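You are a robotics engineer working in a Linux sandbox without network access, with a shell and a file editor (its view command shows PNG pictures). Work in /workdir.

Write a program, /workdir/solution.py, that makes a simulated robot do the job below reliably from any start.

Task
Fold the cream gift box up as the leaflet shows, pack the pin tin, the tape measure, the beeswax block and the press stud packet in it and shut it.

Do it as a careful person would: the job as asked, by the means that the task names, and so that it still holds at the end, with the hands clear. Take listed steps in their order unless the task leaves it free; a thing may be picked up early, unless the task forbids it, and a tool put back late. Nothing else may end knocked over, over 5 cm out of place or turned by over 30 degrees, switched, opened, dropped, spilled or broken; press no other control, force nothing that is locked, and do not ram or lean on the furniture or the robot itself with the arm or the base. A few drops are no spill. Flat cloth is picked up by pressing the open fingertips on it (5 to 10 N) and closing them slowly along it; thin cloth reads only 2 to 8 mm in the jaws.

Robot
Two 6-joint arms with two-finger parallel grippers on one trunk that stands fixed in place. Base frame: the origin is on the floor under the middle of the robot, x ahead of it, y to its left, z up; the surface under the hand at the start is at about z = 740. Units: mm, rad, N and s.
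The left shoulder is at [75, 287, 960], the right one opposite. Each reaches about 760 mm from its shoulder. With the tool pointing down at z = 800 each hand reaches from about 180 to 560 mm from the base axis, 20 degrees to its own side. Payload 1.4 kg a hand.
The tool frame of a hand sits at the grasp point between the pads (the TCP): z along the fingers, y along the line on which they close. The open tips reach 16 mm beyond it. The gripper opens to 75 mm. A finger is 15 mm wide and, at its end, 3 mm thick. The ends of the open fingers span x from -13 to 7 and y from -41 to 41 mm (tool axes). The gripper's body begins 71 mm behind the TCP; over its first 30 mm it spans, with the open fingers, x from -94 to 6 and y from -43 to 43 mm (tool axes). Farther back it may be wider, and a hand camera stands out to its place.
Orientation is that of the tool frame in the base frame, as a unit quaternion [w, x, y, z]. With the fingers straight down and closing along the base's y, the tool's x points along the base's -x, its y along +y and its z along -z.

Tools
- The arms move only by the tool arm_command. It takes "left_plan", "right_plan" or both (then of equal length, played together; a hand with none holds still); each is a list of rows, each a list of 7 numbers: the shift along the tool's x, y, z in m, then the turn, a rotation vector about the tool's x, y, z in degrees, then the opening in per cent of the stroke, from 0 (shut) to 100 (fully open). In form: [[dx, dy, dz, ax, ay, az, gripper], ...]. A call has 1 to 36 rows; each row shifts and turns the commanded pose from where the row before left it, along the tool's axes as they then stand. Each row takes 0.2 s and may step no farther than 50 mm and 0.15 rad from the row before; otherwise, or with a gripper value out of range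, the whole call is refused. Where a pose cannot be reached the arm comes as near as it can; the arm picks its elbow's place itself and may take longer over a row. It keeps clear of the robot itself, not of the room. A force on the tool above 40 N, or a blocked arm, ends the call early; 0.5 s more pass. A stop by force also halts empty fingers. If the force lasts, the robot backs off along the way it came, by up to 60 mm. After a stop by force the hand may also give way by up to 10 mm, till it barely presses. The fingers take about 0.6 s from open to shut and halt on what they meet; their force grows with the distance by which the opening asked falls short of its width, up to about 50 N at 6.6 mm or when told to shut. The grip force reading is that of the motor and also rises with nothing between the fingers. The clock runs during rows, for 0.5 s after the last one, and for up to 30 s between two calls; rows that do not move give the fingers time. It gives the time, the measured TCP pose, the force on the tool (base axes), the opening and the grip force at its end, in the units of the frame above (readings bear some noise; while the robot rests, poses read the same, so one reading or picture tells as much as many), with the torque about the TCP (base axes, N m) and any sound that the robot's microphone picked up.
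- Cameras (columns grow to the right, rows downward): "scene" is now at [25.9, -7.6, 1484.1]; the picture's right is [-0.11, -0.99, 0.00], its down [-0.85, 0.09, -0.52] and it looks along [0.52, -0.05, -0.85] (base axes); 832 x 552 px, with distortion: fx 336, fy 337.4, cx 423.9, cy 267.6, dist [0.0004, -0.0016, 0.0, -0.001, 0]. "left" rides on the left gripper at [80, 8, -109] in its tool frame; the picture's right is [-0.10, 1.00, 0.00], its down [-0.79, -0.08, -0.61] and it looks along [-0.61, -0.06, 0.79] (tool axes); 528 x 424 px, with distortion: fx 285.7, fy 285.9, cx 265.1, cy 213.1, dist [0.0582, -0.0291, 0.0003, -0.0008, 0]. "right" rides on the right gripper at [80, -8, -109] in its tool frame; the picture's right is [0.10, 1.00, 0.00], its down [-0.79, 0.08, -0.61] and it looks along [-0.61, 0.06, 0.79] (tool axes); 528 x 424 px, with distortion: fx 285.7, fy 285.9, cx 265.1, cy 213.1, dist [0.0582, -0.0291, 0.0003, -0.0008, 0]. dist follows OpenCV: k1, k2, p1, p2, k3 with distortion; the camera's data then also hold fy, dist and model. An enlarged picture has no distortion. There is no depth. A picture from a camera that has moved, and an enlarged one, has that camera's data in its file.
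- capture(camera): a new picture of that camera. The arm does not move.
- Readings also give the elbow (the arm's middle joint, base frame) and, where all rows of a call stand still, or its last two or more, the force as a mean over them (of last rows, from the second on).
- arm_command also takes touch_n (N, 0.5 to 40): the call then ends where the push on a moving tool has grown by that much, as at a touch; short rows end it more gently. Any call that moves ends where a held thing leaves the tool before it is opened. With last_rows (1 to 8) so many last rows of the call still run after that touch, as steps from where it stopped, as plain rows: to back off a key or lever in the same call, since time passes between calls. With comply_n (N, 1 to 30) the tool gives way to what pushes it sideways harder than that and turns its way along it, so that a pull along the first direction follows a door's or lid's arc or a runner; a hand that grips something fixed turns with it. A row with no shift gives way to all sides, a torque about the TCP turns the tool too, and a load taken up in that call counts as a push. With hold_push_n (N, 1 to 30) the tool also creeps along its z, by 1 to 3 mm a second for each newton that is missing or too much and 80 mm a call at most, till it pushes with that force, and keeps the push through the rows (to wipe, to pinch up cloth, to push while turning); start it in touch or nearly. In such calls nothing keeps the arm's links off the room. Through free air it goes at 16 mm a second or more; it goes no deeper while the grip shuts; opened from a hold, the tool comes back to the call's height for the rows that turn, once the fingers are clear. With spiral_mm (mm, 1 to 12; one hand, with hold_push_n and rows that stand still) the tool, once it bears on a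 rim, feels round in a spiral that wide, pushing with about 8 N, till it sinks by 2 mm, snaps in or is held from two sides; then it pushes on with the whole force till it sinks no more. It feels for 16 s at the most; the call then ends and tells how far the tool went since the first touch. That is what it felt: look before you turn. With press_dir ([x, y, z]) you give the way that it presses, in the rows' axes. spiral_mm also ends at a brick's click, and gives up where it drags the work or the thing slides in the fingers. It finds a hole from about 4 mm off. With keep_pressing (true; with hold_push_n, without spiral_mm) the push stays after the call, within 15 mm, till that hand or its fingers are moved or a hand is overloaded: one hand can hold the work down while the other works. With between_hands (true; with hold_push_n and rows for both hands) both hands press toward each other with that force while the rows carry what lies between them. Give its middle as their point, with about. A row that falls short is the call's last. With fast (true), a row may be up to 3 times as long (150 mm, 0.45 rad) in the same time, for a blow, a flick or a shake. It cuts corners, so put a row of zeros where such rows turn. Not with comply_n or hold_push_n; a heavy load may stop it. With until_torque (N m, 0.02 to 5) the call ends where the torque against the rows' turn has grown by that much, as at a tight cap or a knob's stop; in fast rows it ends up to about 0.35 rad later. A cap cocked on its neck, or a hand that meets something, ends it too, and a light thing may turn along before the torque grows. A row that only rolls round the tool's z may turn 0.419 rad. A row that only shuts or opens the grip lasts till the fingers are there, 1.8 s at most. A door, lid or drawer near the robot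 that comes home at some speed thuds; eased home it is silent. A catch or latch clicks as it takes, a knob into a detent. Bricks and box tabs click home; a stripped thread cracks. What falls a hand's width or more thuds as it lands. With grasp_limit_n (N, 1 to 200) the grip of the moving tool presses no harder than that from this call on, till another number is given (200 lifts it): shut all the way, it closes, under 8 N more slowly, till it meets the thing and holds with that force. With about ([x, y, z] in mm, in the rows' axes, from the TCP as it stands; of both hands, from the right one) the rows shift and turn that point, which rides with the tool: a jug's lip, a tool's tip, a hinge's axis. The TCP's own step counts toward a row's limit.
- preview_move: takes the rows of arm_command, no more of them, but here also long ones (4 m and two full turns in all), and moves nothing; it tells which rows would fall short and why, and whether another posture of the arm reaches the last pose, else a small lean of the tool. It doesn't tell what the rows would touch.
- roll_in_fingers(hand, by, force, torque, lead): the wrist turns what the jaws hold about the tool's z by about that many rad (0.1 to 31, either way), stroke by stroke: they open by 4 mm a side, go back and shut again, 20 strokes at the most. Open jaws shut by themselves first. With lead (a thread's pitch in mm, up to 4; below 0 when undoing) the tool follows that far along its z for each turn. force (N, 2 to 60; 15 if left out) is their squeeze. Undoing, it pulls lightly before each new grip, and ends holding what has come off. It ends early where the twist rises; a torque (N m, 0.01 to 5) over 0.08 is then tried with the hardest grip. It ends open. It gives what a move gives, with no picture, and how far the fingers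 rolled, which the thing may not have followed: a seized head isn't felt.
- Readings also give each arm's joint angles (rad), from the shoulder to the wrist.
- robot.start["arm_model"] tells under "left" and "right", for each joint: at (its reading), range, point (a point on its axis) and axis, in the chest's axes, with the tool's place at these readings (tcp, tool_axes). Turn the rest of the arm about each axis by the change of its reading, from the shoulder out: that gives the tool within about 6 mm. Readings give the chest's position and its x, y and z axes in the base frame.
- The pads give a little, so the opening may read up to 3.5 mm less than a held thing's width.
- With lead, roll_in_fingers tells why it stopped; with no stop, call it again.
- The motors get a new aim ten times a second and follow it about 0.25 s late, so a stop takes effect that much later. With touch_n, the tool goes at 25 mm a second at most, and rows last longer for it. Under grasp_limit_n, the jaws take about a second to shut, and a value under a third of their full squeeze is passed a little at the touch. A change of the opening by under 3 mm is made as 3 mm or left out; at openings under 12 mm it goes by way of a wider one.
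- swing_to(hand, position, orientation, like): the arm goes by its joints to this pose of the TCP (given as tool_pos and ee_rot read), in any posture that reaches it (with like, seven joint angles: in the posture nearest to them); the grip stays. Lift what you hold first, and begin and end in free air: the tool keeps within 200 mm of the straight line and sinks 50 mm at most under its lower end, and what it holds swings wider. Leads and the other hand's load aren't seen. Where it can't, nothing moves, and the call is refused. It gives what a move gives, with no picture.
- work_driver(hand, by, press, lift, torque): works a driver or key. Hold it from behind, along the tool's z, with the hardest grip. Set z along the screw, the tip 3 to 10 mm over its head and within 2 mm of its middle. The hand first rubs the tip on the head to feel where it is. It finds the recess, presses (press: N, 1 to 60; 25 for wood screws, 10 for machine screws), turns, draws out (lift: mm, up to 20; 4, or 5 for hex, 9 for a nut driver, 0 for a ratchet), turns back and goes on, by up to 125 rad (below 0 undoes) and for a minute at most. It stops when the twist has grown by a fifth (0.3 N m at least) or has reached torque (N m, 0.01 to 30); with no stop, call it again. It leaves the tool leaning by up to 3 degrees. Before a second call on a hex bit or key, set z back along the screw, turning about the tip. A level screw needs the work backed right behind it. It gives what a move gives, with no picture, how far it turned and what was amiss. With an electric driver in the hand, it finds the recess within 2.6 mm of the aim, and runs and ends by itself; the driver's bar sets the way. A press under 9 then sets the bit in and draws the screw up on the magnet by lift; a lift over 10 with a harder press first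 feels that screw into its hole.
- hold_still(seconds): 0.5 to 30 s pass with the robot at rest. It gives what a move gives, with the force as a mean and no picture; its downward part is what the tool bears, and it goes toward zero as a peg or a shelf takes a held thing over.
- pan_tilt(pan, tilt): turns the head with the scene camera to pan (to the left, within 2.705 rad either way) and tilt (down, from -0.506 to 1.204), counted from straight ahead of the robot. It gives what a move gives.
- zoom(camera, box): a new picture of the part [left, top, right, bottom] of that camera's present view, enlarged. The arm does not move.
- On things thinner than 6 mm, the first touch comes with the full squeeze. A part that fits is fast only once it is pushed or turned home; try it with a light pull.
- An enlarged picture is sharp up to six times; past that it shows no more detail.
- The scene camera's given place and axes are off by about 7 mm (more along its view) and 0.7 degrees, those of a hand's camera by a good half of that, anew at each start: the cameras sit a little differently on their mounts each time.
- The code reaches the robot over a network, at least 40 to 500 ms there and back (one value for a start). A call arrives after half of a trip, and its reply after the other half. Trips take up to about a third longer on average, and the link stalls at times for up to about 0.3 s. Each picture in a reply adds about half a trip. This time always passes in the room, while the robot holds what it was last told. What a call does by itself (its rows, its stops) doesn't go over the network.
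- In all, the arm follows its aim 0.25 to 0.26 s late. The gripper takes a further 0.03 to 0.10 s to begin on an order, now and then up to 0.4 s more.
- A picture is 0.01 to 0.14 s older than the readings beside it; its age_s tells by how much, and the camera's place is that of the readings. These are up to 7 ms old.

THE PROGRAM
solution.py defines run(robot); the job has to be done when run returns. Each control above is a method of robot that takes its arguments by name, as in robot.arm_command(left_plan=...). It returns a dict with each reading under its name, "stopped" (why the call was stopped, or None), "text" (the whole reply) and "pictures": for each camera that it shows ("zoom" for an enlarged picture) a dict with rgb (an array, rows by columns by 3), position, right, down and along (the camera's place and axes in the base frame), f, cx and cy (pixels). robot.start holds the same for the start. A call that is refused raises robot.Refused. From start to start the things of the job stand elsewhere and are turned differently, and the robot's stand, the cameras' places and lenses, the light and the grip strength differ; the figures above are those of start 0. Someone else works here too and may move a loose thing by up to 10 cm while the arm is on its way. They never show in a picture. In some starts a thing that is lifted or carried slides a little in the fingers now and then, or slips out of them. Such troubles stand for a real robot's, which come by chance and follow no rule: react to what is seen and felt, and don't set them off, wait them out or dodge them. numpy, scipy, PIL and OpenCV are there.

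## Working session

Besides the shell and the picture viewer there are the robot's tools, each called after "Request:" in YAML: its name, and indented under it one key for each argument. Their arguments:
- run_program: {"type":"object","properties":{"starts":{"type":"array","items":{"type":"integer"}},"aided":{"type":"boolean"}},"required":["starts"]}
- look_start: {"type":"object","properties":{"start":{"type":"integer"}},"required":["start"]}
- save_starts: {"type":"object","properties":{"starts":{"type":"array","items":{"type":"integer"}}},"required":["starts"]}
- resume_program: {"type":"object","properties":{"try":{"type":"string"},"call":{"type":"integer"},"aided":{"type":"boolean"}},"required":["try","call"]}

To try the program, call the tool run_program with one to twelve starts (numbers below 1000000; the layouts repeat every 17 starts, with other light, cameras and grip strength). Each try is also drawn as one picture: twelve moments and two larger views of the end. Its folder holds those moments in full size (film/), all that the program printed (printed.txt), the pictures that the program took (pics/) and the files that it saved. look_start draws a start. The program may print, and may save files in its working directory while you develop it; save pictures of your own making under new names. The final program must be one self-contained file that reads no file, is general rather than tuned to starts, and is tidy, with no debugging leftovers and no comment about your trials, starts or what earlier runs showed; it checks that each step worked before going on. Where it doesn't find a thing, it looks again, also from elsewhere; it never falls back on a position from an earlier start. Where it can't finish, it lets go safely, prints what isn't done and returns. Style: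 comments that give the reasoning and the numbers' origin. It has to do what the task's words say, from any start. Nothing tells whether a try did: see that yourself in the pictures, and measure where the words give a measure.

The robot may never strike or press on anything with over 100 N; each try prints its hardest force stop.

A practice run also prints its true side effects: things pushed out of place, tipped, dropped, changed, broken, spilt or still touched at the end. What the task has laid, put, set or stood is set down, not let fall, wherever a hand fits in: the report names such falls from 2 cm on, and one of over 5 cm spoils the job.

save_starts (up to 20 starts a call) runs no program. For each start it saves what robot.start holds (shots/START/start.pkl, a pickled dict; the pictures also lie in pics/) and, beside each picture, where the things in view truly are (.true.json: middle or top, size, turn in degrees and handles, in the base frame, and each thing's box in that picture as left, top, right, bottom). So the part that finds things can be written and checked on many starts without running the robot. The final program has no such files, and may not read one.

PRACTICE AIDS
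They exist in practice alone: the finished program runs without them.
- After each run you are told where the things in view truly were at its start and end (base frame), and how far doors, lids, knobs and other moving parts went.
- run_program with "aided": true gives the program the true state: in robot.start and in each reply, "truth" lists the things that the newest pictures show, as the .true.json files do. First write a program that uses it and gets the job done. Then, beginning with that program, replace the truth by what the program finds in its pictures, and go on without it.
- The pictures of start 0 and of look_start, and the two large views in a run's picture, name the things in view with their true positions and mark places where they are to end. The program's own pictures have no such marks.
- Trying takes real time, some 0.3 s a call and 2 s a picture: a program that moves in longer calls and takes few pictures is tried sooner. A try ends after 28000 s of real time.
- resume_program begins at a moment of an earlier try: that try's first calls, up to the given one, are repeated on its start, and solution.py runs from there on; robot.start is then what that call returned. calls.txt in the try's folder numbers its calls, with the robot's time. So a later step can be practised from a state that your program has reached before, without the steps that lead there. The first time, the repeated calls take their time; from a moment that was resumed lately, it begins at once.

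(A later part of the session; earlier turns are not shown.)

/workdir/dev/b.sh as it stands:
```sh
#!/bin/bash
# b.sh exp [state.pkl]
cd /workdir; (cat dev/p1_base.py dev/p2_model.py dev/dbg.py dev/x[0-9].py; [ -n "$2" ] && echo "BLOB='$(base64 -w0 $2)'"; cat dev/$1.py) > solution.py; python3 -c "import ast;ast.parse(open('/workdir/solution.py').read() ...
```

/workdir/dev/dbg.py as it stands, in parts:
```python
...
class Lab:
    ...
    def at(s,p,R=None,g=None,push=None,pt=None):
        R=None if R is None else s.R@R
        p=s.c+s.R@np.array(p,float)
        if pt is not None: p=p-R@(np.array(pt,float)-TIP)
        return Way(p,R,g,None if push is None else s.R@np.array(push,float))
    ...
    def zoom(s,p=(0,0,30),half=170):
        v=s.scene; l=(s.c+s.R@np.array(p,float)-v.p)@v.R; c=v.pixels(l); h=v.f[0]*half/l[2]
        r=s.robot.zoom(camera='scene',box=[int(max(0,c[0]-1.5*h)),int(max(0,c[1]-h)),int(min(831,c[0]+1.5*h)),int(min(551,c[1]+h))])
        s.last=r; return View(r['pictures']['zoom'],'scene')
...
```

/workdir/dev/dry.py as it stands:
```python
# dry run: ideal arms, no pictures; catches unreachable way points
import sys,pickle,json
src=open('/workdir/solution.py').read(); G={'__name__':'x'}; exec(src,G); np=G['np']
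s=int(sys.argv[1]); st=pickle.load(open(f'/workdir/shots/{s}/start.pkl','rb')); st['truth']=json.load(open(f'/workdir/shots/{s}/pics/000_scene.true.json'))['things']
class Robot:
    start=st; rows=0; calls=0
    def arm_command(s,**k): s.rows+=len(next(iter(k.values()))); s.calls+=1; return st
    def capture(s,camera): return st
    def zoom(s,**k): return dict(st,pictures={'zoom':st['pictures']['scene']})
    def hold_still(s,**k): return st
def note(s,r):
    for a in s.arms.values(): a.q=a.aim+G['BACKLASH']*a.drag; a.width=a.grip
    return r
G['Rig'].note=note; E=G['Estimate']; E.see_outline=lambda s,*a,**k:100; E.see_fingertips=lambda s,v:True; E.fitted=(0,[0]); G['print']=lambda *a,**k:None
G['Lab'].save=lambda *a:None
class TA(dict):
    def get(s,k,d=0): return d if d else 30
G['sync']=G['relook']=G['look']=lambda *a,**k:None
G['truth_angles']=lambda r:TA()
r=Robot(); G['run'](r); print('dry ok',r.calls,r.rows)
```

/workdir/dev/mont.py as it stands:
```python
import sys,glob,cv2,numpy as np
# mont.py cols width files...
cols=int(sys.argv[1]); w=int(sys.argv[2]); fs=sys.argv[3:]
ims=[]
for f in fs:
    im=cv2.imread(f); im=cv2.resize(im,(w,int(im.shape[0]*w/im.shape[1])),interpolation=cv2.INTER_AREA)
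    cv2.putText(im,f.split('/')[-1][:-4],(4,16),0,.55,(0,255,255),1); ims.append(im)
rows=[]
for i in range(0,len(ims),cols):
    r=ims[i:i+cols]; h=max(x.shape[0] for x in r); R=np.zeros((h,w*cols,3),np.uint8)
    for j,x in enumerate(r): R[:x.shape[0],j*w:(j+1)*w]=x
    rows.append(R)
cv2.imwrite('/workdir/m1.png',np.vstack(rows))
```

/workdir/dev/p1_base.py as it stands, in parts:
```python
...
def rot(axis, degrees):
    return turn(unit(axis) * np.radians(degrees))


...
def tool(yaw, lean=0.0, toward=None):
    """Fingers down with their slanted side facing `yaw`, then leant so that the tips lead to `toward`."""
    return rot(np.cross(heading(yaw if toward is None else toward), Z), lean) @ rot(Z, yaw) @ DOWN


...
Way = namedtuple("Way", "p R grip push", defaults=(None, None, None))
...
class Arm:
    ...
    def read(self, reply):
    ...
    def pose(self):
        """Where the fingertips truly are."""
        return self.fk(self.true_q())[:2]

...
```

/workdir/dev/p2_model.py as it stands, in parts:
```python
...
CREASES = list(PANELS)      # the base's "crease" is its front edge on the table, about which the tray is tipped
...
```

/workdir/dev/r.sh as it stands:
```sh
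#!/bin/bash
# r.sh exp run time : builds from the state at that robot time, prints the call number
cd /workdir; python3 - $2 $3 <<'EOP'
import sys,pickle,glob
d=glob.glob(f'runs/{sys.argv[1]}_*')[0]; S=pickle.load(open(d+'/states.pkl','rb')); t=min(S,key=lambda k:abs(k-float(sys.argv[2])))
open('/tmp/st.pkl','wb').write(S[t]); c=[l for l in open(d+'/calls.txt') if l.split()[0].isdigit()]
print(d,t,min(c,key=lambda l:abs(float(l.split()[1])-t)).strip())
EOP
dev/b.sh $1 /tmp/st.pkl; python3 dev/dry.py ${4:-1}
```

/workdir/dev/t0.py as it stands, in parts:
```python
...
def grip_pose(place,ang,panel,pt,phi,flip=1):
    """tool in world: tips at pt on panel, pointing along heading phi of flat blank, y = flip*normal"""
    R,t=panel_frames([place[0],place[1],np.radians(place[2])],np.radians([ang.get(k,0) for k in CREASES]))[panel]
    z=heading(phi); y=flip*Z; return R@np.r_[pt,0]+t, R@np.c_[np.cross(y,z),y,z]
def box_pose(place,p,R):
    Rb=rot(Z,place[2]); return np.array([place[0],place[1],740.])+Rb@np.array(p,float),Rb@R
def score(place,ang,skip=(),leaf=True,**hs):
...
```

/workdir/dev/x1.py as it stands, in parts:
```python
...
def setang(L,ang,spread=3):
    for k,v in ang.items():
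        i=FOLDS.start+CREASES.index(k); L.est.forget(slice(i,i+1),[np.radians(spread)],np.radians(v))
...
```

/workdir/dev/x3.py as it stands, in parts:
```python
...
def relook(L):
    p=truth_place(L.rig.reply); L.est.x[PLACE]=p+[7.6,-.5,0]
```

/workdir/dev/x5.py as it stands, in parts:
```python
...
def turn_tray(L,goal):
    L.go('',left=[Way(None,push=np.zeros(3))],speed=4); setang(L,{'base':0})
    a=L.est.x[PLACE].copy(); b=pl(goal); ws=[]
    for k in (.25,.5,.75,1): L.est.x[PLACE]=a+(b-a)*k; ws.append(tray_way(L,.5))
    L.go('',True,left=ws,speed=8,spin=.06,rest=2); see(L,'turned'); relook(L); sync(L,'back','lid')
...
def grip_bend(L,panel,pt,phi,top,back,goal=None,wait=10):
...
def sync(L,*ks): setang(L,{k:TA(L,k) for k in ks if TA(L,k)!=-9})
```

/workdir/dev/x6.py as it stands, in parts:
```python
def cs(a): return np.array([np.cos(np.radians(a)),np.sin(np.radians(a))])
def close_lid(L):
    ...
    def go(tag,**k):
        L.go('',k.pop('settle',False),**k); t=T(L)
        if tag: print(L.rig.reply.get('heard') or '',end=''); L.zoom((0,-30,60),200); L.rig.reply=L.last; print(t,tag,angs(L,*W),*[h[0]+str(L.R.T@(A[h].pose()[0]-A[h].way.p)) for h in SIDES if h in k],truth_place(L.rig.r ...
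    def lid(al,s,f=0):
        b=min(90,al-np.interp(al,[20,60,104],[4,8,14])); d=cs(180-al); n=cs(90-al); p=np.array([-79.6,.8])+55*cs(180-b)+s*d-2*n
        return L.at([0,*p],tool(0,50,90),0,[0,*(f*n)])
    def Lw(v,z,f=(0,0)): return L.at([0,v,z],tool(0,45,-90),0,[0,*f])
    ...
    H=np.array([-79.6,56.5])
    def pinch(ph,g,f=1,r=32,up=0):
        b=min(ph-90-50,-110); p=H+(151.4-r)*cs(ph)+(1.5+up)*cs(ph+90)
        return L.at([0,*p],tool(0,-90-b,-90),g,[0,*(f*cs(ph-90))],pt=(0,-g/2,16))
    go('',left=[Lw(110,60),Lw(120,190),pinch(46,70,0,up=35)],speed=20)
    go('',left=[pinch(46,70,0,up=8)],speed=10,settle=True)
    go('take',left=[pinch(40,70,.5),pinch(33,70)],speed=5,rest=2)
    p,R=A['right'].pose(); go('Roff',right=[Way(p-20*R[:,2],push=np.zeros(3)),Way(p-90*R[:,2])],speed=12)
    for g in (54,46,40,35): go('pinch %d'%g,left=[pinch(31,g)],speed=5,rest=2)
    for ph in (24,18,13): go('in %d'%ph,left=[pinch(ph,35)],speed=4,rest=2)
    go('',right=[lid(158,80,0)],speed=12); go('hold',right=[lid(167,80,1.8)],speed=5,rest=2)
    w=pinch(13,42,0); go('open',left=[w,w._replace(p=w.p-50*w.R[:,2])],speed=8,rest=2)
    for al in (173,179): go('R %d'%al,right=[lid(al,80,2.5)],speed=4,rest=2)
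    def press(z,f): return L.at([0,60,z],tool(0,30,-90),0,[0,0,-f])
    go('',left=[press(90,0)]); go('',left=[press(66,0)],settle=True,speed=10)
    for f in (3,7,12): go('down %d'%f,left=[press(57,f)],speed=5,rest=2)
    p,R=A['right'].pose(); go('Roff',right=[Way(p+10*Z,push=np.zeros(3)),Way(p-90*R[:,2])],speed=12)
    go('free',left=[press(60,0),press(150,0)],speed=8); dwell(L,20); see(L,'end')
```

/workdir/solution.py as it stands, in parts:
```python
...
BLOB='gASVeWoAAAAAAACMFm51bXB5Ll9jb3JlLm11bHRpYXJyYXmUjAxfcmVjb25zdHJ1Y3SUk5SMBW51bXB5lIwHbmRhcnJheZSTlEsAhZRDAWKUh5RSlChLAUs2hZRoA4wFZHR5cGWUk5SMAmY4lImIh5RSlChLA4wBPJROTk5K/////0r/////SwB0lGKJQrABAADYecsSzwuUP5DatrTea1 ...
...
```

Request:
resume_program:
  try: "057_start1"
  call: 464
  aided: true

```text
start 1: the program ran to its end; ended at 1280 s after 72 calls; force stops 0; side effects: none; picture: runs/061_start1/film.png
truly, at the start (base frame, mm): cream gift box middle [390.0, -72.0, 741.0], turned -171.0 degrees; pin tin middle [363.0, 257.0, 749.0], turned -130.0 degrees; cream gift box inside top [390.0, -73.0, 742.0], turned -171.0 degrees; tape measure middle [277.0, 201.0, 750.0], turned 71.0 degrees; beeswax block middle [636.0, 234.0, 749.0], turned 78.0 degrees; press stud packet middle [453.0, 190.0, 749.0], turned 133.0 degrees; cream gift box right front ear middle [251.0, 14.0, 741.0], turned to -0.0 degrees (shut 90.0, open 0.0); cream gift box right side middle [268.0, -91.0, 741.0], turned to 0.0 degrees (shut 90.0, open 0.0); cream gift box front wall middle [373.0, 34.0, 741.0], turned to -0.0 degrees (shut 90.0, open 0.0); cream gift box inner wall middle [364.0, 93.0, 741.0], turned to -0.0 degrees (shut 90.0, open 0.0); cream gift box wall top middle [368.0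, 64.0, 741.0], turned to -0.0 degrees (shut 90.0, open 0.0); cream gift box right back ear middle [285.0, -196.0, 741.0], turned to 0.0 degrees (shut 90.0, open 0.0); cream gift box back wall middle [407.0, -177.0, 741.0], turned to -0.0 degrees (shut 90.0, open 0.0); cream gift box left front ear middle [495.0, 53.0, 741.0], turned to -0.0 degrees (shut 90.0, open 0.0); cream gift box left side middle [512.0, -52.0, 741.0], turned to 0.0 degrees (shut 90.0, open 0.0); cream gift box right lid wing middle [311.0, -301.0, 741.0], turned to 0.0 degrees (shut 90.0, open 0.0)
truly, at the end (base frame, mm): cream gift box middle [354.0, -67.0, 741.0], turned 172.0 degrees; pin tin middle [363.0, 257.0, 749.0], turned -130.0 degrees; cream gift box inside top [353.0, -68.0, 742.0], turned 172.0 degrees; tape measure middle [277.0, 201.0, 750.0], turned 71.0 degrees; beeswax block middle [636.0, 234.0, 749.0], turned 78.0 degrees; press stud packet middle [453.0, 190.0, 749.0], turned 133.0 degrees; cream gift box lid middle [353.0, -75.0, 810.0], turned to 82.5 degrees (shut 90.0, open 0.0); cream gift box back wall middle [342.0, -147.0, 769.0], turned to 87.2 degrees (shut 90.0, open 0.0); cream gift box lid flap middle [364.0, 2.0, 800.0], turned to 93.6 degrees (shut 90.0, open 0.0); cream gift box wall top middle [365.0, 9.0, 796.0], turned to 88.2 degrees (shut 90.0, open 0.0); cream gift box left back ear middle [408.0, -154.0, 768.0], turned to 89.5 degrees (shut 90.0, open 0.0); cream gift box inner wall middle [365.0, 7.0, 769.0], turned to 91.0 degrees (shut 90.0, open 0.0); cream gift box front wall middle [365.0, 12.0, 769.0], turned to 89.5 degrees (shut 90.0, open 0.0); cream gift box left lid wing middle [446.0, -81.0, 789.0], turned to 88.2 degrees (shut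 90.0, open 0.0); cream gift box right lid wing middle [262.0, -53.0, 789.0], turned to 88.2 degrees (shut 90.0, open 0.0); cream gift box left side middle [449.0, -81.0, 769.0], turned to 90.0 degrees (shut 90.0, open 0.0)
truly, parts that move: cream gift box right front ear turns from 90 (shut) to 0 (open) degrees: -0 at the start, -0 to 89.6 on the way, 89.6 at the end; cream gift box right side turns from 90 (shut) to 0 (open) degrees: 0 at the start, 0 to 89.4 on the way, 89.4 at the end; cream gift box front wall turns from 90 (shut) to 0 (open) degrees: -0 at the start, -0 to 89.6 on the way, 89.5 at the end; cream gift box inner wall turns from 90 (shut) to 0 (open) degrees: -0 at the start, -0 to 91.7 on the way, 91 at the end; cream gift box wall top turns from 90 (shut) to 0 (open) degrees: -0 at the start, -0 to 88.8 on the way, 88.2 at the end; cream gift box right back ear turns from 90 (shut) to 0 (open) degrees: 0 at the start, 0 to 90 on the way, 89.5 at the end; cream gift box back wall turns from 90 (shut) to 0 (open) degrees: -0 at the start, -0 to 90.5 on the way, 87.2 at the end; cream gift box left front ear turns from 90 (shut) to 0 (open) degrees: -0 at the start, -0 to -0 on the way, -0 at the end
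1176.0 up 82 13 84 88 88 -9 89 r[-2.5  1.9 -1.7] [351. -69.  -8.] w0
1178.9 lid 110 90 19 84 88 88 90 90 r[-1.4  1.8 -3.1] [351. -69.  -8.] w0
1181.6 lid 125 90 34 84 88 88 90 90 r[-2.8  0.4 -4.4] [351. -69.  -8.] w0
1184.2 lid 138 90 48 84 88 88 90 90 r[-2.7  0.8 -4.5] [351. -69.  -8.] w0
1198.2 take 90 55 90 88 88 90 90 l[-0.7  1.9 -0.5] [353. -68.  -8.] w70
1201.6 Roff 90 55 90 88 88 -9 -9 r[-0.3  2.3 -1.7] [353. -67.  -8.] w70
1204.0 pinch 54 90 59 94 88 88 -9 -9 l[-1.7  5.3 -4.8] [354. -61.  -8.] w54
1206.8 pinch 46 90 59 104 88 88 -9 -9 l[-1.9  5.1 -4.6] [353. -62.  -8.] w44
1209.0 pinch 40 90 60 111 88 88 -9 -9 l[-2.2  5.8 -4.9] [353. -62.  -8.] w38
1211.2 pinch 35 -9 60 118 88 88 -9 -9 l[-2.   6.1 -4.8] [353. -61.  -8.] w35
1214.0 in 24 90 65 117 88 88 -9 -9 l[-1.8  4.  -3.5] [353. -64.  -8.] w35
1216.9 in 18 90 70 116 88 88 -9 -9 l[-0.7  2.  -1.3] [354. -66.  -8.] w35
1219.7 in 13 90 78 113 88 88 -9 -9 l[-1.1  2.2 -5.2] [353. -68.  -8.] w35
1225.5 hold 90 81 114 88 88 90 90 r[-3.7 -3.3 -8. ] [353. -68.  -8.] w35
1229.1 open 90 83 96 88 88 90 90 l[-0.7 -0.5 -0.1] [354. -67.  -8.] w42
1231.8 R 173 90 90 90 88 -9 90 90 r[ -3.6  -4.  -10.8] [354. -67.  -8.] w42
1234.4 R 179 90 92 90 88 -9 90 90 r[-3.3 -2.6 -5.1] [354. -67.  -8.] w42
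1244.3 down 3 90 92 90 88 -9 90 90 l[-3.7  4.8 -7.5] [354. -67.  -8.] w0
1246.5 down 7 90 92 90 88 -9 90 90 l[-3.3  5.6 -8.6] [354. -67.  -8.] w0
1248.7 down 12 90 92 90 88 -9 90 90 l[-3.6  6.2 -9.6] [354. -67.  -8.] w0
1252.1 Roff 90 92 89 88 -9 90 90 r[-0.2  2.1 -2.4] [354. -67.  -8.] w0
1257.2 free 87 82 94 88 88 90 90 l[-0.1  1.5 -1.1] [354. -67.  -8.] w0
1278.9 end [(354.0, -67.0, 741.0, -8.0, 0)]{'lid': 82, 'back': 87, 'flap': 93, 'rim': 88, 'far back ear': 89, 'near back ear': 89, 'inner': 91, 'front': 89, 'far wing': 88, 'near wing': 88}
```

```bash
cd /workdir
cat dev/t0.py dev/coll.py; grep -n "rest\|turned\|gripped" runs/056_start1/printed.txt | cut -c1-150
```

```text
import pickle
exec(open('/workdir/dev/p1_base.py').read()); exec(open('/workdir/dev/p2_model.py').read()); exec(open('/workdir/dev/coll.py').read())
np.set_printoptions(precision=0,suppress=True,linewidth=200)
st=pickle.load(open('/workdir/shots/0/start.pkl','rb')); A={h:Arm(st,h) for h in SIDES}
def check(tag,place,ang={},**hs):
    Rb=rot(Z,place[2]); c=np.array([place[0],place[1],740.]); qs={}; ws={}; o=tag+': '
    for h,(p,R,w,*pt) in hs.items():
        R=Rb@R; p=c+Rb@np.array(p,float)
        if pt: p=p-R@(np.array(pt[0],float)-TIP)
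        a=A[h]; az=np.arctan2(p[1]-a.points[0][1],p[0]-60); q=a.ik(p,R,np.array([az*np.sign(a.axes[0][2]),.7,1.8,.6,1.57,0]))
        if q is None or (q<a.limits[:,0]).any() or (q>a.limits[:,1]).any(): o+=f'{h} UNREACHABLE {None if q is None else q*57.3} '; continue
        qs[h]=q; ws[h]=w; o+=f'{h[0]}{q*57.3} '
    fr=panel_frames([place[0],place[1],np.radians(place[2])],np.radians([ang.get(k,0) for k in CREASES]))
    print(o,' '.join(f'{k}={d:.0f}({n})' for k,(d,n) in clear(A,qs,ws,fr).items() if d<(60 if k=='hands' else 25)))
def grip_pose(place,ang,panel,pt,phi,flip=1):
    """tool in world: tips at pt on panel, pointing along heading phi of flat blank, y = flip*normal"""
    R,t=panel_frames([place[0],place[1],np.radians(place[2])],np.radians([ang.get(k,0) for k in CREASES]))[panel]
    z=heading(phi); y=flip*Z; return R@np.r_[pt,0]+t, R@np.c_[np.cross(y,z),y,z]
def box_pose(place,p,R):
    Rb=rot(Z,place[2]); return np.array([place[0],place[1],740.])+Rb@np.array(p,float),Rb@R
def score(place,ang,skip=(),leaf=True,**hs):
    qs={};ws={}
    for h,(p,R,w) in hs.items():
        a=A[h]; az=np.arctan2(p[1]-a.points[0][1],p[0]-60); q=a.ik(p,R,np.array([az*np.sign(a.axes[0][2]),.7,1.8,.6,1.57,0]))
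        if q is None: return '    X'
        bad=(q<a.limits[:,0]+.06)|(q>a.limits[:,1]-.06)
        if bad.any(): return '   j%d'%(np.argmax(bad)+1)
        qs[h]=q; ws[h]=w
    fr=panel_frames([place[0],place[1],np.radians(place[2])],np.radians([ang.get(k,0) for k in CREASES]))
    c=clear(A,qs,ws,fr); o={k[1] if k!='hands' else 'h':1e9 for k in c}
    for k,(d,n) in c.items():
        kk=k[1] if k!='hands' else 'h'; o[kk]=min(o[kk],d-(10 if kk=='h' else 0))
    if not leaf: o.pop('l')
    for h in hs:
        if h in skip: continue
        f=cloud(A[h],qs[h],ws[h])['finger']; o['f']=min(o.get('f',1e9),f[:,2].min()-740+8)
    k=min(o,key=o.get); return '%4d%s'%(min(o[k],99),k)
def fingers(place,ang,h,p,R,w,pt=None,skip=('base',)):
    p,R=box_pose(place,p,R)
    if pt is not None: p=p-R@(np.array(pt,float)-TIP)
    a=hand_cloud(w)[0]; c=np.c_[p+(a[:,:3]-TIP)@R.T,a[:,3]]
    fr=panel_frames([place[0],place[1],np.radians(place[2])],np.radians([ang.get(k,0) for k in CREASES]))
    return min((round(d),k) for k,d in panel_dist(c,{k:v for k,v in fr.items() if k not in skip}).items())
# offline clearance model (exec'ed after p1,p2)
def hand_cloud(w):
    F=[]
    for z in np.arange(15,-62,-7.):
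        t=np.interp(z,[-55,-10,16],[27,7,2]); x0=np.interp(z,[-60,-30,16],[-94,-48,-6])
        for x in np.linspace(x0,7,2+int((7-x0)/9)):
            for s in (1,-1): F+=[(x,s*w/2,z,0),(x,s*(w/2+t),z,0)]
    B=[(x,y,z,6) for x in np.linspace(-88,0,6) for y in np.linspace(-41,41,6) for z in (-77,-86)]
    B+=[(-44,0,z,29) for z in (-110,-125,-140)]
    C=[(x,0,-119,7) for x in np.arange(-10,80,12)]+[(86,0,-116,17)]
    return [np.array(a,float) for a in (F,B,C)]
def cloud(arm,q,w):
    p,R,J,pts=arm.fk(q); ax=J[3:].T; o={}
    for n,a in zip(('finger','body','cam'),hand_cloud(w)): o[n]=np.c_[p+(a[:,:3]-TIP)@R.T,a[:,3]]
    c5=pts[4]+ax[4]*39.4
    m=[np.r_[c5-ax[4]*d,30] for d in (0,20,40,58)]
    m+=[np.r_[c5-ax[4]*55*(1-k)+(pts[3]-c5)*k,30] for k in (.3,.6)]
    m+=[np.r_[pts[3]+ax[3]*d,33] for d in (-15,15)]
    o['wrist']=np.array(m)
    o['arm']=np.array([np.r_[pts[3]+(pts[2]-pts[3])*k,36] for k in np.linspace(.1,1,8)])
    return o
def dist(a,b):
    d=np.linalg.norm(a[:,None,:3]-b[None,:,:3],axis=2)-a[:,None,3]-b[None,:,3]; return d.min()
def panel_dist(a,frames):
    out={}
    for n,(R,t) in frames.items():
        l=(a[:,:3]-t)@R; P=np.array(PANELS[n][3],float); Q=np.roll(P,-1,0); e=Q-P
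        k=np.clip(((l[:,None,:2]-P)*e).sum(2)/((e*e).sum(1)+1e-9),0,1); d=np.linalg.norm(l[:,None,:2]-P-k[...,None]*e,axis=2).min(1)
        cr=((P[:,1]>l[:,None,1])!=(Q[:,1]>l[:,None,1]))&(l[:,None,0]<P[:,0]+(l[:,None,1]-P[:,1])*e[:,0]/np.where(e[:,1]==0,1,e[:,1]))
        d[cr.sum(1)%2==1]=0
        out[n]=(np.hypot(d,l[:,2])-a[:,3]-.8).min()
    return out
def clear(arms,qs,ws,frames=None):
    C={h:cloud(arms[h],qs[h],ws[h]) for h in qs}; o={}
    if len(C)==2:
        d,n=min((dist(a,b),i+'-'+j) for i,a in C['left'].items() for j,b in C['right'].items()); o['hands']=(d,n)
    for h,c in C.items():
        o[h[0]+'tab']=min(((a[:,2]-a[:,3]).min()-740,n) for n,a in c.items() if n!='finger')
        o[h[0]+'slab']=min(((np.linalg.norm(np.maximum(0,np.c_[a[:,0]-150,a[:,2]-845,np.abs(a[:,1])-450]),axis=1)-a[:,3]).min(),n) for n,a in c.items())
        o[h[0]+'leaf']=min((((560-a[:,0])*.866+(a[:,2]-740)*.5-a[:,3]+1000*(a[:,1]>60)+1000*(a[:,2]>1040)).min(),n) for n,a in c.items())
        pts=arms[h].fk(qs[h])[3]; own=np.array([np.r_[pts[1]+(pts[2]-pts[1])*k,34] for k in np.linspace(0,1,12)]+[np.r_[pts[0][:2],z,42] for z in (860,885,910,935)])
        o[h[0]+'own']=min((dist(c[n],own),n) for n in ('finger','body','cam'))
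        if frames: o[h[0]+'box']=min((d,n+'-'+k) for n,a in c.items() if n!='finger' for k,d in panel_dist(a,frames).items())
    return o
1:991.4 turned [(359.0, -55.0, 742.0, 16.0, 1)]{'inner': 91, 'front': 89, 'rim': 88, 'far front ear': 89, 'near front ear': 89, 'far': 90, 'near': 89,
2:1002.9 gripped 1.2 -9 7 -1
5:1030.7 rest [(355.0, -46.0, 742.0, -6.0, 1)]{'inner': 91, 'front': 89, 'rim': 88, 'far front ear': 89, 'near wing': 87, 'far': 90, 'flap': -10, 'nea
6:1039.6 turned [(352.0, -7.0, 742.0, -31.0, 0)]{'inner': 91, 'front': 89, 'rim': 88, 'far front ear': 89, 'flap': -10, 'far': 90, 'near': 89, 'lid': 
7:1052.2 gripped 1.2 -9 1 1
10:1079.5 rest [(356.0, -6.0, 741.0, -32.0, 0)]{'inner': 91, 'front': 89, 'rim': 88, 'far front ear': 89, 'flap': -10, 'far wing': 87, 'far': 90, 'nea
11:1090.2 turned [(356.0, -49.0, 741.0, 12.0, 0)]{'inner': 91, 'front': 89, 'rim': 88, 'far front ear': 89, 'near front ear': 89, 'near wing': 87, 'fa
12:1102.8 gripped 1.2 -9 6 -1
15:1130.1 rest [(357.0, -55.0, 742.0, 12.0, 0)]{'inner': 91, 'front': 89, 'rim': 88, 'far front ear': 89, 'near front ear': 89, 'far': 90, 'near': 89,
```

```bash
cd /workdir; cat > /tmp/q.py <<'EOF'
exec(open('/workdir/dev/t0.py').read())
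for place in ((365,-10,-32),(365,-70,-8),(365,-30,-8),(365,-50,12)):
  for u in (-60,0,60):
    for back in (20,37,58):
      o=''
      for phi in (20,40,57,75,90,110,130):
        L=box_pose(place,[0,77.2,18],tool(0,0,-90)); worst=None
        for a in (0,30,60,90,115):
            ang=dict({k:90 for k in CREASES if k not in('base','back','lid','flap')},back=40+(back-40)*a/115,lid=6,flap=a)
            s=score(place,ang,skip=('left',),left=(*L,2),right=(*grip_pose(place,ang,'flap',(u,-312),phi),2 if a else 44))
            v=-99 if not s[:-1].strip().lstrip('-').isdigit() else int(s[:-1])
            if worst is None or v<worst[0]: worst=(v,s)
        o+=worst[1]+' '
      if any(k[:-1].isdigit() and int(k[:-1])>8 for k in o.split()): print(place,u,back,o)
EOF
python3 /tmp/q.py
```

```text
(365, -10, -32) 0 20    j6   -7s   17o   39o    j4    j4    j4 
(365, -10, -32) 60 20    j3    j3   17b   38h    j4    j4    j4 
(365, -70, -8) -60 20    j2   -7s   -3o   29o   46b    j4    j4 
(365, -70, -8) 0 20    j3   12s   41s   48b   36b    j4    j4 
(365, -70, -8) 0 37    j3   16b   32h    j4    j4    j4    j4 
(365, -70, -8) 60 20    j3  -13b   17b   41h   36b    j4     X 
(365, -30, -8) -60 20    j2   -7s    0o   19o   45o    j4    j4 
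(365, -30, -8) -60 37    j2   12o    j4    j4    j4    j4    j4 
(365, -30, -8) 0 20    j3   12s   41s   48b   36b    j4    j4 
(365, -30, -8) 0 37    j3   16b   22h    j4    j4    j4    j4 
(365, -30, -8) 60 20    j3  -13b   17b   42h   36b    j4     X 
(365, -50, 12) -60 20    j3   30b   27b   34b    j4    j4    j4 
(365, -50, 12) -60 37    j3   30b   27b   31h    j4    j4    j4 
(365, -50, 12) 0 20    j4   16b   43b   46h    j4     X     X 
(365, -50, 12) 0 37    j4   16b   36h  -13h    j4     X     X 
(365, -50, 12) 60 20    j4  -13b   17b   42h     X     X     X 
(365, -50, 12) 60 37    j4  -13b   13h  -32h     X     X     X 
```

```bash
cd /workdir; cat > dev/e28.py <<'EOF'
def work(robot):
    L=Lab(robot,BLOB); setang(L,{'back':40,'lid':5,'far wing':87})
    turn_tray(L,(365,-70,-8))
    grip_bend(L,'flap',(0,-312),62,110,32,wait=0)
    close_lid(L)
EOF
sed -i 's/for g in (54,46,40,35): go/for g in (58,50,44,39): go/; s/pinch(ph,35)/pinch(ph,39)/; s/pinch(13,42,0)/pinch(13,46,0)/; s/lid(167,80,1.8)/lid(165,80,1.3)/' dev/x6.py; dev/r.sh e28 056 1078.5
```

```text
runs/056_start1 1077.5 435 1077.5 s arm_command
dry ok 43 324
```

Request:
resume_program:
  try: "056_start1"
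  call: 435
  aided: true

```text
start 1: the program ran to its end; ended at 1249 s after 88 calls; force stops 0; side effects: none; picture: runs/062_start1/film.png
truly, at the start (base frame, mm): cream gift box middle [390.0, -72.0, 741.0], turned -171.0 degrees; pin tin middle [363.0, 257.0, 749.0], turned -130.0 degrees; cream gift box inside top [390.0, -73.0, 742.0], turned -171.0 degrees; tape measure middle [277.0, 201.0, 750.0], turned 71.0 degrees; beeswax block middle [636.0, 234.0, 749.0], turned 78.0 degrees; press stud packet middle [453.0, 190.0, 749.0], turned 133.0 degrees; cream gift box right front ear middle [251.0, 14.0, 741.0], turned to -0.0 degrees (shut 90.0, open 0.0); cream gift box right side middle [268.0, -91.0, 741.0], turned to 0.0 degrees (shut 90.0, open 0.0); cream gift box front wall middle [373.0, 34.0, 741.0], turned to -0.0 degrees (shut 90.0, open 0.0); cream gift box inner wall middle [364.0, 93.0, 741.0], turned to -0.0 degrees (shut 90.0, open 0.0); cream gift box wall top middle [368.0, 64.0, 741.0], turned to -0.0 degrees (shut 90.0, open 0.0); cream gift box right back ear middle [285.0, -196.0, 741.0], turned to 0.0 degrees (shut 90.0, open 0.0); cream gift box back wall middle [407.0, -177.0, 741.0], turned to -0.0 degrees (shut 90.0, open 0.0); cream gift box left front ear middle [495.0, 53.0, 741.0], turned to -0.0 degrees (shut 90.0, open 0.0); cream gift box left side middle [512.0, -52.0, 741.0], turned to 0.0 degrees (shut 90.0, open 0.0); cream gift box right lid wing middle [311.0, -301.0, 741.0], turned to 0.0 degrees (shut 90.0, open 0.0)
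truly, at the end (base frame, mm): cream gift box middle [357.0, -112.0, 741.0], turned 175.0 degrees; pin tin middle [363.0, 257.0, 749.0], turned -130.0 degrees; cream gift box inside top [357.0, -114.0, 742.0], turned 175.0 degrees; tape measure middle [277.0, 201.0, 750.0], turned 71.0 degrees; beeswax block middle [636.0, 234.0, 749.0], turned 78.0 degrees; press stud packet middle [453.0, 190.0, 749.0], turned 133.0 degrees; cream gift box lid middle [355.0, -137.0, 842.0], turned to 58.7 degrees (shut 90.0, open 0.0); cream gift box lid flap middle [362.0, -54.0, 887.0], turned to 38.9 degrees (shut 90.0, open 0.0); cream gift box right lid wing middle [264.0, -114.0, 827.0], turned to 88.1 degrees (shut 90.0, open 0.0); cream gift box left lid wing middle [447.0, -129.0, 827.0], turned to 94.6 degrees (shut 90.0, open 0.0); cream gift box back wall middle [351.0, -195.0, 768.0], turned to 83.9 degrees (shut 90.0, open 0.0); cream gift box wall top middle [364.0, -35.0, 796.0], turned to 88.2 degrees (shut 90.0, open 0.0); cream gift box left back ear middle [417.0, -195.0, 768.0], turned to 89.4 degrees (shut 90.0, open 0.0); cream gift box right side middle [261.0, -104.0, 769.0], turned to 89.3 degrees (shut 90.0, open 0.0); cream gift box front wall middle [364.0, -33.0, 769.0], turned to 89.5 degrees (shut 90.0, open 0.0); cream gift box inner wall middle [363.0, -38.0, 769.0], turned to 91.0 degrees (shut 90.0, open 0.0)
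truly, parts that move: cream gift box right front ear turns from 90 (shut) to 0 (open) degrees: -0 at the start, -0 to 89.7 on the way, 89.6 at the end; cream gift box right side turns from 90 (shut) to 0 (open) degrees: 0 at the start, 0 to 89.5 on the way, 89.3 at the end; cream gift box front wall turns from 90 (shut) to 0 (open) degrees: -0 at the start, -0 to 90.4 on the way, 89.5 at the end; cream gift box inner wall turns from 90 (shut) to 0 (open) degrees: -0 at the start, -0 to 91.7 on the way, 91 at the end; cream gift box wall top turns from 90 (shut) to 0 (open) degrees: -0 at the start, -0 to 88.8 on the way, 88.2 at the end; cream gift box right back ear turns from 90 (shut) to 0 (open) degrees: 0 at the start, 0 to 90 on the way, 89.3 at the end; cream gift box back wall turns from 90 (shut) to 0 (open) degrees: -0 at the start, -0 to 90.5 on the way, 83.9 at the end; cream gift box left front ear turns from 90 (shut) to 0 (open) degrees: -0 at the start, -0 to 90 on the way, 89.6 at the end
1086.6 turned [(354.0, -65.0, 741.0, -8.0, 0)]{'inner': 91, 'front': 90, 'rim': 88, 'far front ear': 89, 'lid': 5.4, 'flap': -10, 'near wing': 87, 'far wing': 94, 'far': 90, 'near': 89, 'back': 31}
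1099.1 gripped 1.2 -9 6 -3
1106.9 top [(356.0, -68.0, 741.0, -7.0, 0)]{'inner': 91, 'front': 89, 'rim': 88, 'flap': 108, 'far front ear': 89, 'lid': 9.8, 'near wing': 87, 'far wing': 94, 'far': 90, 'near': 89, 'far back ear': 87}
[3.1 1.4 4.1]
1115.2 rest [(354.0, -70.0, 741.0, -8.0, 0)]{'inner': 91, 'front': 89, 'rim': 88, 'far front ear': 89, 'flap': 57, 'far': 90, 'near': 89, 'near wing': 87, 'lid': 5.7, 'far back ear': 87, 'near back ear': 85}
1145.1 up 84 11 58 88 95 89 -9 r[-0.8  2.3  0.6] [355. -66.  -8.] w0
1148.1 lid 110 90 19 58 88 95 90 90 r[-0.3  1.1 -0.2] [355. -66.  -8.] w0
1150.7 lid 125 90 34 58 88 95 90 90 r[-2.1  0.6 -2.4] [355. -66.  -8.] w0
1153.2 lid 138 90 47 58 88 95 90 90 r[-2.   0.9 -2.2] [355. -66.  -8.] w0
1167.0 take 90 58 58 88 95 90 -9 l[ 1.5  0.8 -1.2] [355. -73.  -8.] w70
1170.4 Roff 90 58 58 88 95 -9 -9 r[-2.1  0.2 -1.5] [355. -73.  -8.] w70
1173.3 pinch 58 87 66 43 88 95 -9 -9 l[ 2.   3.3 -1.8] [354. -81.  -9.] w58
1176.0 pinch 50 88 68 44 88 95 -9 -9 l[ 0.2  5.7 -2.5] [352. -92.  -9.] w50
1178.3 pinch 44 87 68 52 88 95 90 -9 l[-0.6  7.4 -4.2] [ 356. -103.   -4.] w44
1180.5 pinch 39 87 68 52 88 95 90 -9 l[-1.9  7.9 -5.2] [ 355. -104.   -4.] w39
1183.3 in 24 89 69 53 88 95 90 -9 l[-0.5  2.  -3.6] [ 355. -111.   -4.] w39
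1186.1 in 18 90 71 54 88 95 -9 -9 l[ 0.6  0.9 -2.3] [ 356. -112.   -4.] w39
1188.9 in 13 90 74 56 88 95 -9 -9 l[-0.2  1.4 -4.3] [ 356. -113.   -5.] w39
1194.7 hold 90 82 56 88 95 -9 -9 r[-1.8 -1.8 -5.6] [ 357. -111.   -5.] w39
1198.3 open -9 82 56 88 95 -9 -9 l[-2.4 -0.5 -1.2] [ 357. -111.   -5.] w46
1201.0 R 173 -9 87 37 88 95 -9 -9 r[-1.7 -3.2 -5.3] [ 357. -111.   -5.] w46
1203.5 R 179 -9 88 25 88 95 -9 -9 r[-0.6 -1.1  1.3] [ 357. -111.   -5.] w46
1213.4 down 3 -9 88 21 88 95 -9 -9 l[-1.9  5.9 -9.4] [ 357. -111.   -5.] w0
1215.6 down 7 -9 88 25 88 95 -9 -9 l[ -8.   15.2 -22.6] [ 357. -111.   -5.] w0
1217.9 down 12 -9 88 24 88 95 -9 -9 l[-17.3  28.3 -40.4] [ 357. -111.   -5.] w0
1221.2 Roff 84 59 39 88 95 89 -9 r[-2.2  0.  -1.2] [ 357. -112.   -5.] w0
1226.3 free 84 59 39 88 95 89 89 l[-0.5  0.7 -0.3] [ 357. -112.   -5.] w0
1248.1 end [(357.0, -112.0, 741.0, -5.0, 0)]{'lid': 58, 'flap': 38, 'near wing': 88, 'far wing': 94, 'back': 83, 'rim': 88, 'near back ear': 89, 'far back ear': 89, 'near': 89, 'front': 89}
```

```bash
cd /workdir; python3 - <<'EOF'
s=open('dev/x6.py').read()
i=s.index("    def pinch"); j=s.index("    go('',right=[lid(158")
s=s[:i]+'''    def pinch(ph,g,f=.7,up=0,wide=0,r1=23,r2=33):
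        K=H+151.4*cs(ph); a=K-r1*cs(ph)+cs(ph+90); b=K+r2*cs(ph-g)+cs(ph-g+90); d=b-a
        return L.at([0,*((a+b)/2+[0,up])],tool(0,-np.degrees(np.arctan2(d[1],d[0])),-90),np.linalg.norm(d)+wide,[0,*(f*cs(ph-90))])
    w=pinch(28,62,0,75); go('',left=[Lw(110,60),Lw(125,170),w._replace(R=Lw(0,0).R@rot(X,0),p=w.p+[0,20,0])._replace(R=L.R@tool(0,25,-90))],speed=20)
    go('',left=[pinch(28,66,0,45,4)],speed=10,settle=True)
    go('take',left=[pinch(28,66,.5,0,2)],speed=5,rest=2)
    p,R=A['right'].pose(); go('Roff',right=[Way(p-20*R[:,2],push=np.zeros(3)),Way(p-90*R[:,2])],speed=12)
    for g in (76,86,97,108): go('pinch %d'%g,left=[pinch(28,g)],speed=5,rest=2)
    for ph in (22,17,13): go('in %d'%ph,left=[pinch(ph,108)],speed=4,rest=2)
'''+s[j:]
s=s.replace("w=pinch(13,46,0)","w=pinch(13,108,0,0,6)")
open('dev/x6.py','w').write(s)
EOF
cat > dev/e26.py <<'EOF'
def work(robot):
    L=Lab(robot,BLOB); setang(L,{'back':25,'lid':5}); L.zoom(); L.rig.reply=L.last; relook(L); sync(L,'back','lid')
    close_lid(L)
EOF
dev/r.sh e26 062 1113.5
```

```text
runs/062_start1 1113.2 452 1113.2 s arm_command
dry ok 34 237
```

Request:
resume_program:
  try: "062_start1"
  call: 452
  aided: true

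```text
start 1: the program ran to its end; ended at 1251 s after 72 calls; force stops 0; side effects: kit box is still touched; kit box flap is still touched; kit box right side is still touched; picture: runs/063_start1/film.png
truly, at the start (base frame, mm): cream gift box middle [390.0, -72.0, 741.0], turned -171.0 degrees; pin tin middle [363.0, 257.0, 749.0], turned -130.0 degrees; cream gift box inside top [390.0, -73.0, 742.0], turned -171.0 degrees; tape measure middle [277.0, 201.0, 750.0], turned 71.0 degrees; beeswax block middle [636.0, 234.0, 749.0], turned 78.0 degrees; press stud packet middle [453.0, 190.0, 749.0], turned 133.0 degrees; cream gift box right front ear middle [251.0, 14.0, 741.0], turned to -0.0 degrees (shut 90.0, open 0.0); cream gift box right side middle [268.0, -91.0, 741.0], turned to 0.0 degrees (shut 90.0, open 0.0); cream gift box front wall middle [373.0, 34.0, 741.0], turned to -0.0 degrees (shut 90.0, open 0.0); cream gift box inner wall middle [364.0, 93.0, 741.0], turned to -0.0 degrees (shut 90.0, open 0.0); cream gift box wall top middle [368.0, 64.0, 741.0], turned to -0.0 degrees (shut 90.0, open 0.0); cream gift box right back ear middle [285.0, -196.0, 741.0], turned to 0.0 degrees (shut 90.0, open 0.0); cream gift box back wall middle [407.0, -177.0, 741.0], turned to -0.0 degrees (shut 90.0, open 0.0); cream gift box left front ear middle [495.0, 53.0, 741.0], turned to -0.0 degrees (shut 90.0, open 0.0); cream gift box left side middle [512.0, -52.0, 741.0], turned to 0.0 degrees (shut 90.0, open 0.0); cream gift box right lid wing middle [311.0, -301.0, 741.0], turned to 0.0 degrees (shut 90.0, open 0.0)
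truly, at the end (base frame, mm): cream gift box middle [255.0, 143.0, 799.0], turned -169.0 degrees; pin tin middle [363.0, 257.0, 749.0], turned -130.0 degrees; cream gift box inside top [255.0, 142.0, 800.0], turned -169.0 degrees; beeswax block middle [636.0, 234.0, 749.0], turned 78.0 degrees; press stud packet middle [453.0, 190.0, 749.0], turned 133.0 degrees; cream gift box lid flap middle [322.0, -139.0, 837.0], turned to 18.8 degrees (shut 90.0, open 0.0); cream gift box lid middle [293.0, -53.0, 799.0], turned to 14.5 degrees (shut 90.0, open 0.0); cream gift box left lid wing middle [390.0, -31.0, 790.0], turned to 76.3 degrees (shut 90.0, open 0.0); cream gift box right lid wing middle [213.0, -65.0, 846.0], turned to 94.4 degrees (shut 90.0, open 0.0); cream gift box left back ear middle [332.0, 73.0, 774.0], turned to 86.3 degrees (shut 90.0, open 0.0); cream gift box back wall middle [266.0, 43.0, 772.0], turned to 28.1 degrees (shut 90.0, open 0.0); cream gift box left side middle [355.0, 152.0, 795.0], turned to 89.1 degrees (shut 90.0, open 0.0); cream gift box right back ear middle [206.0, 48.0, 814.0], turned to 84.5 degrees (shut 90.0, open 0.0); cream gift box wall top middle [269.0, 197.0, 876.0], turned to 88.1 degrees (shut 90.0, open 0.0); cream gift box right side middle [174.0, 117.0, 852.0], turned to 89.1 degrees (shut 90.0, open 0.0); cream gift box left front ear middle [323.0, 218.0, 832.0], turned to 89.6 degrees (shut 90.0, open 0.0)
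truly, parts that move: cream gift box right front ear turns from 90 (shut) to 0 (open) degrees: -0 at the start, -0 to 89.6 on the way, 89.6 at the end; cream gift box right side turns from 90 (shut) to 0 (open) degrees: 0 at the start, 0 to 89.3 on the way, 89.1 at the end; cream gift box front wall turns from 90 (shut) to 0 (open) degrees: -0 at the start, -0 to 90.5 on the way, 89.5 at the end; cream gift box inner wall turns from 90 (shut) to 0 (open) degrees: -0 at the start, -0 to 91.7 on the way, 91.1 at the end; cream gift box wall top turns from 90 (shut) to 0 (open) degrees: -0 at the start, -0 to 88.8 on the way, 88.1 at the end; cream gift box right back ear turns from 90 (shut) to 0 (open) degrees: 0 at the start, 0 to 142.5 on the way, 84.5 at the end; cream gift box back wall turns from 90 (shut) to 0 (open) degrees: -0 at the start, -0 to 44.3 on the way, 28.1 at the end; cream gift box left front ear turns from 90 (shut) to 0 (open) degrees: -0 at the start, -0 to 89.6 on the way, 89.6 at the end
1144.9 up 33 67 -41 88 94 -9 87 r[-13.8  11.5  35.2] [253.  55.  15.] w0
1147.9 lid 110 33 77 -54 88 94 -9 90 r[-16.8  10.6  46.3] [252.  54.  17.] w0
1150.6 lid 125 32 78 -59 88 95 -9 96 r[-14.7   4.8  56.8] [254.  61.  17.] w0
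1153.2 lid 138 31 79 -67 89 95 -9 103 r[-12.7   3.7  70.8] [253.  63.  18.] w0
1166.8 take 35 90 -73 108 111 -9 143 l[-4.7 -6.7 44.2] [255.  63.  22.] w50
1171.4 Roff 28 33 -8 94 79 84 88 r[ -1.6  -2.4 -11.5] [258.  90.  10.] w50
1173.8 pinch 76 28 33 -8 94 79 84 88 l[2.2 0.4 1.1] [258.  90.  10.] w46
1176.0 pinch 86 28 33 -8 94 79 84 88 l[ 1.3  0.9 -1.6] [258.  90.  10.] w42
1178.5 pinch 97 28 33 -8 94 79 84 88 l[ 1.   0.9 -2.4] [258.  90.  10.] w40
1181.0 pinch 108 28 33 -9 94 79 84 88 l[ 0.6  0.7 -2.5] [258.  90.  10.] w36
1183.9 in 22 29 32 -9 94 79 85 89 l[-2.8 -0.1 -8.8] [258.  89.  10.] w36
1186.5 in 17 41 23 -8 94 79 86 92 l[-4.2 -6.1 -0.8] [257.  87.  10.] w36
1189.1 in 13 44 20 -9 94 79 87 87 l[-2.4 -9.9  6.7] [256.  84.   9.] w36
1195.2 hold 28 11 33 94 76 84 86 r[-20.2  -5.4 -14.7] [284. 213.  12.] w36
1198.8 open 28 8 33 94 76 84 86 l[ 0.7 -2.2  1.6] [281. 215.  12.] w42
1201.3 R 173 28 2 40 94 76 84 86 r[-22.1  -8.5 -17.9] [285. 216.  11.] w42
1204.0 R 179 28 -0 40 94 76 84 86 r[-18.3  -7.1 -13.4] [285. 219.  12.] w42
1214.9 down 3 28 -0 40 94 76 84 86 l[ -0.4   7.9 -12.2] [285. 219.  12.] w0
1217.2 down 7 28 -0 40 94 76 84 86 l[ -9.   19.7 -25.3] [285. 219.  12.] w0
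1219.4 down 12 28 -0 39 94 76 84 86 l[-15.9  29.2 -38.9] [285. 219.  12.] w0
1223.0 Roff 27 14 20 94 75 84 86 r[-12.6  -3.6  -9. ] [255. 145.  11.] w0
1228.0 free 27 14 19 94 76 84 86 l[ 0.4  1.4 -1.1] [255. 145.  11.] w0
1249.7 end [(255.0, 143.0, 799.0, 11.0, 28)]{'flap': 18, 'lid': 14, 'far wing': 76, 'near wing': 94, 'far back ear': 86, 'back': 28, 'far': 89, 'near back ear': 84, 'rim': 88, 'near': 89}
```

```bash
cd /workdir; grep -n "^4\(4[6-9]\|5[0-6]\) " runs/062_start1/calls.txt; head -3 runs/062_start1/calls.txt; python3 dev/mont.py 4 400 $(ls runs/063_start1/pics/*zoom.png | tail -21 | head -3) $(ls runs/062_start1/pics/*zoom.png | tail -22 | head -1)
```

```text
446:446 1095.6 s arm_command
447:447 1096.9 s arm_command
448:448 1099.1 s arm_command
449:449 1106.9 s arm_command
450:450 1107.3 s zoom
451:451 1111.5 s arm_command
452:452 1113.2 s arm_command
453:453 1115.2 s arm_command
454:454 1115.7 s zoom
455:455 1117.0 s arm_command
456:456 1119.0 s arm_command
1 3.4 s arm_command
2 3.9 s zoom
3 7.5 s arm_command
```

View /workdir/m1.png

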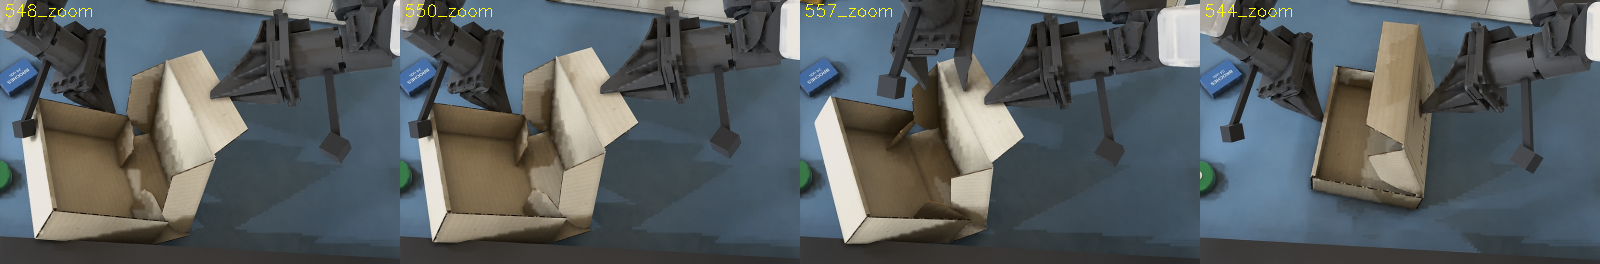

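```bash
cd /workdir; dev/r.sh e26 062 1115.2
```

```text
runs/062_start1 1115.2 453 1115.2 s arm_command
dry ok 34 238
```

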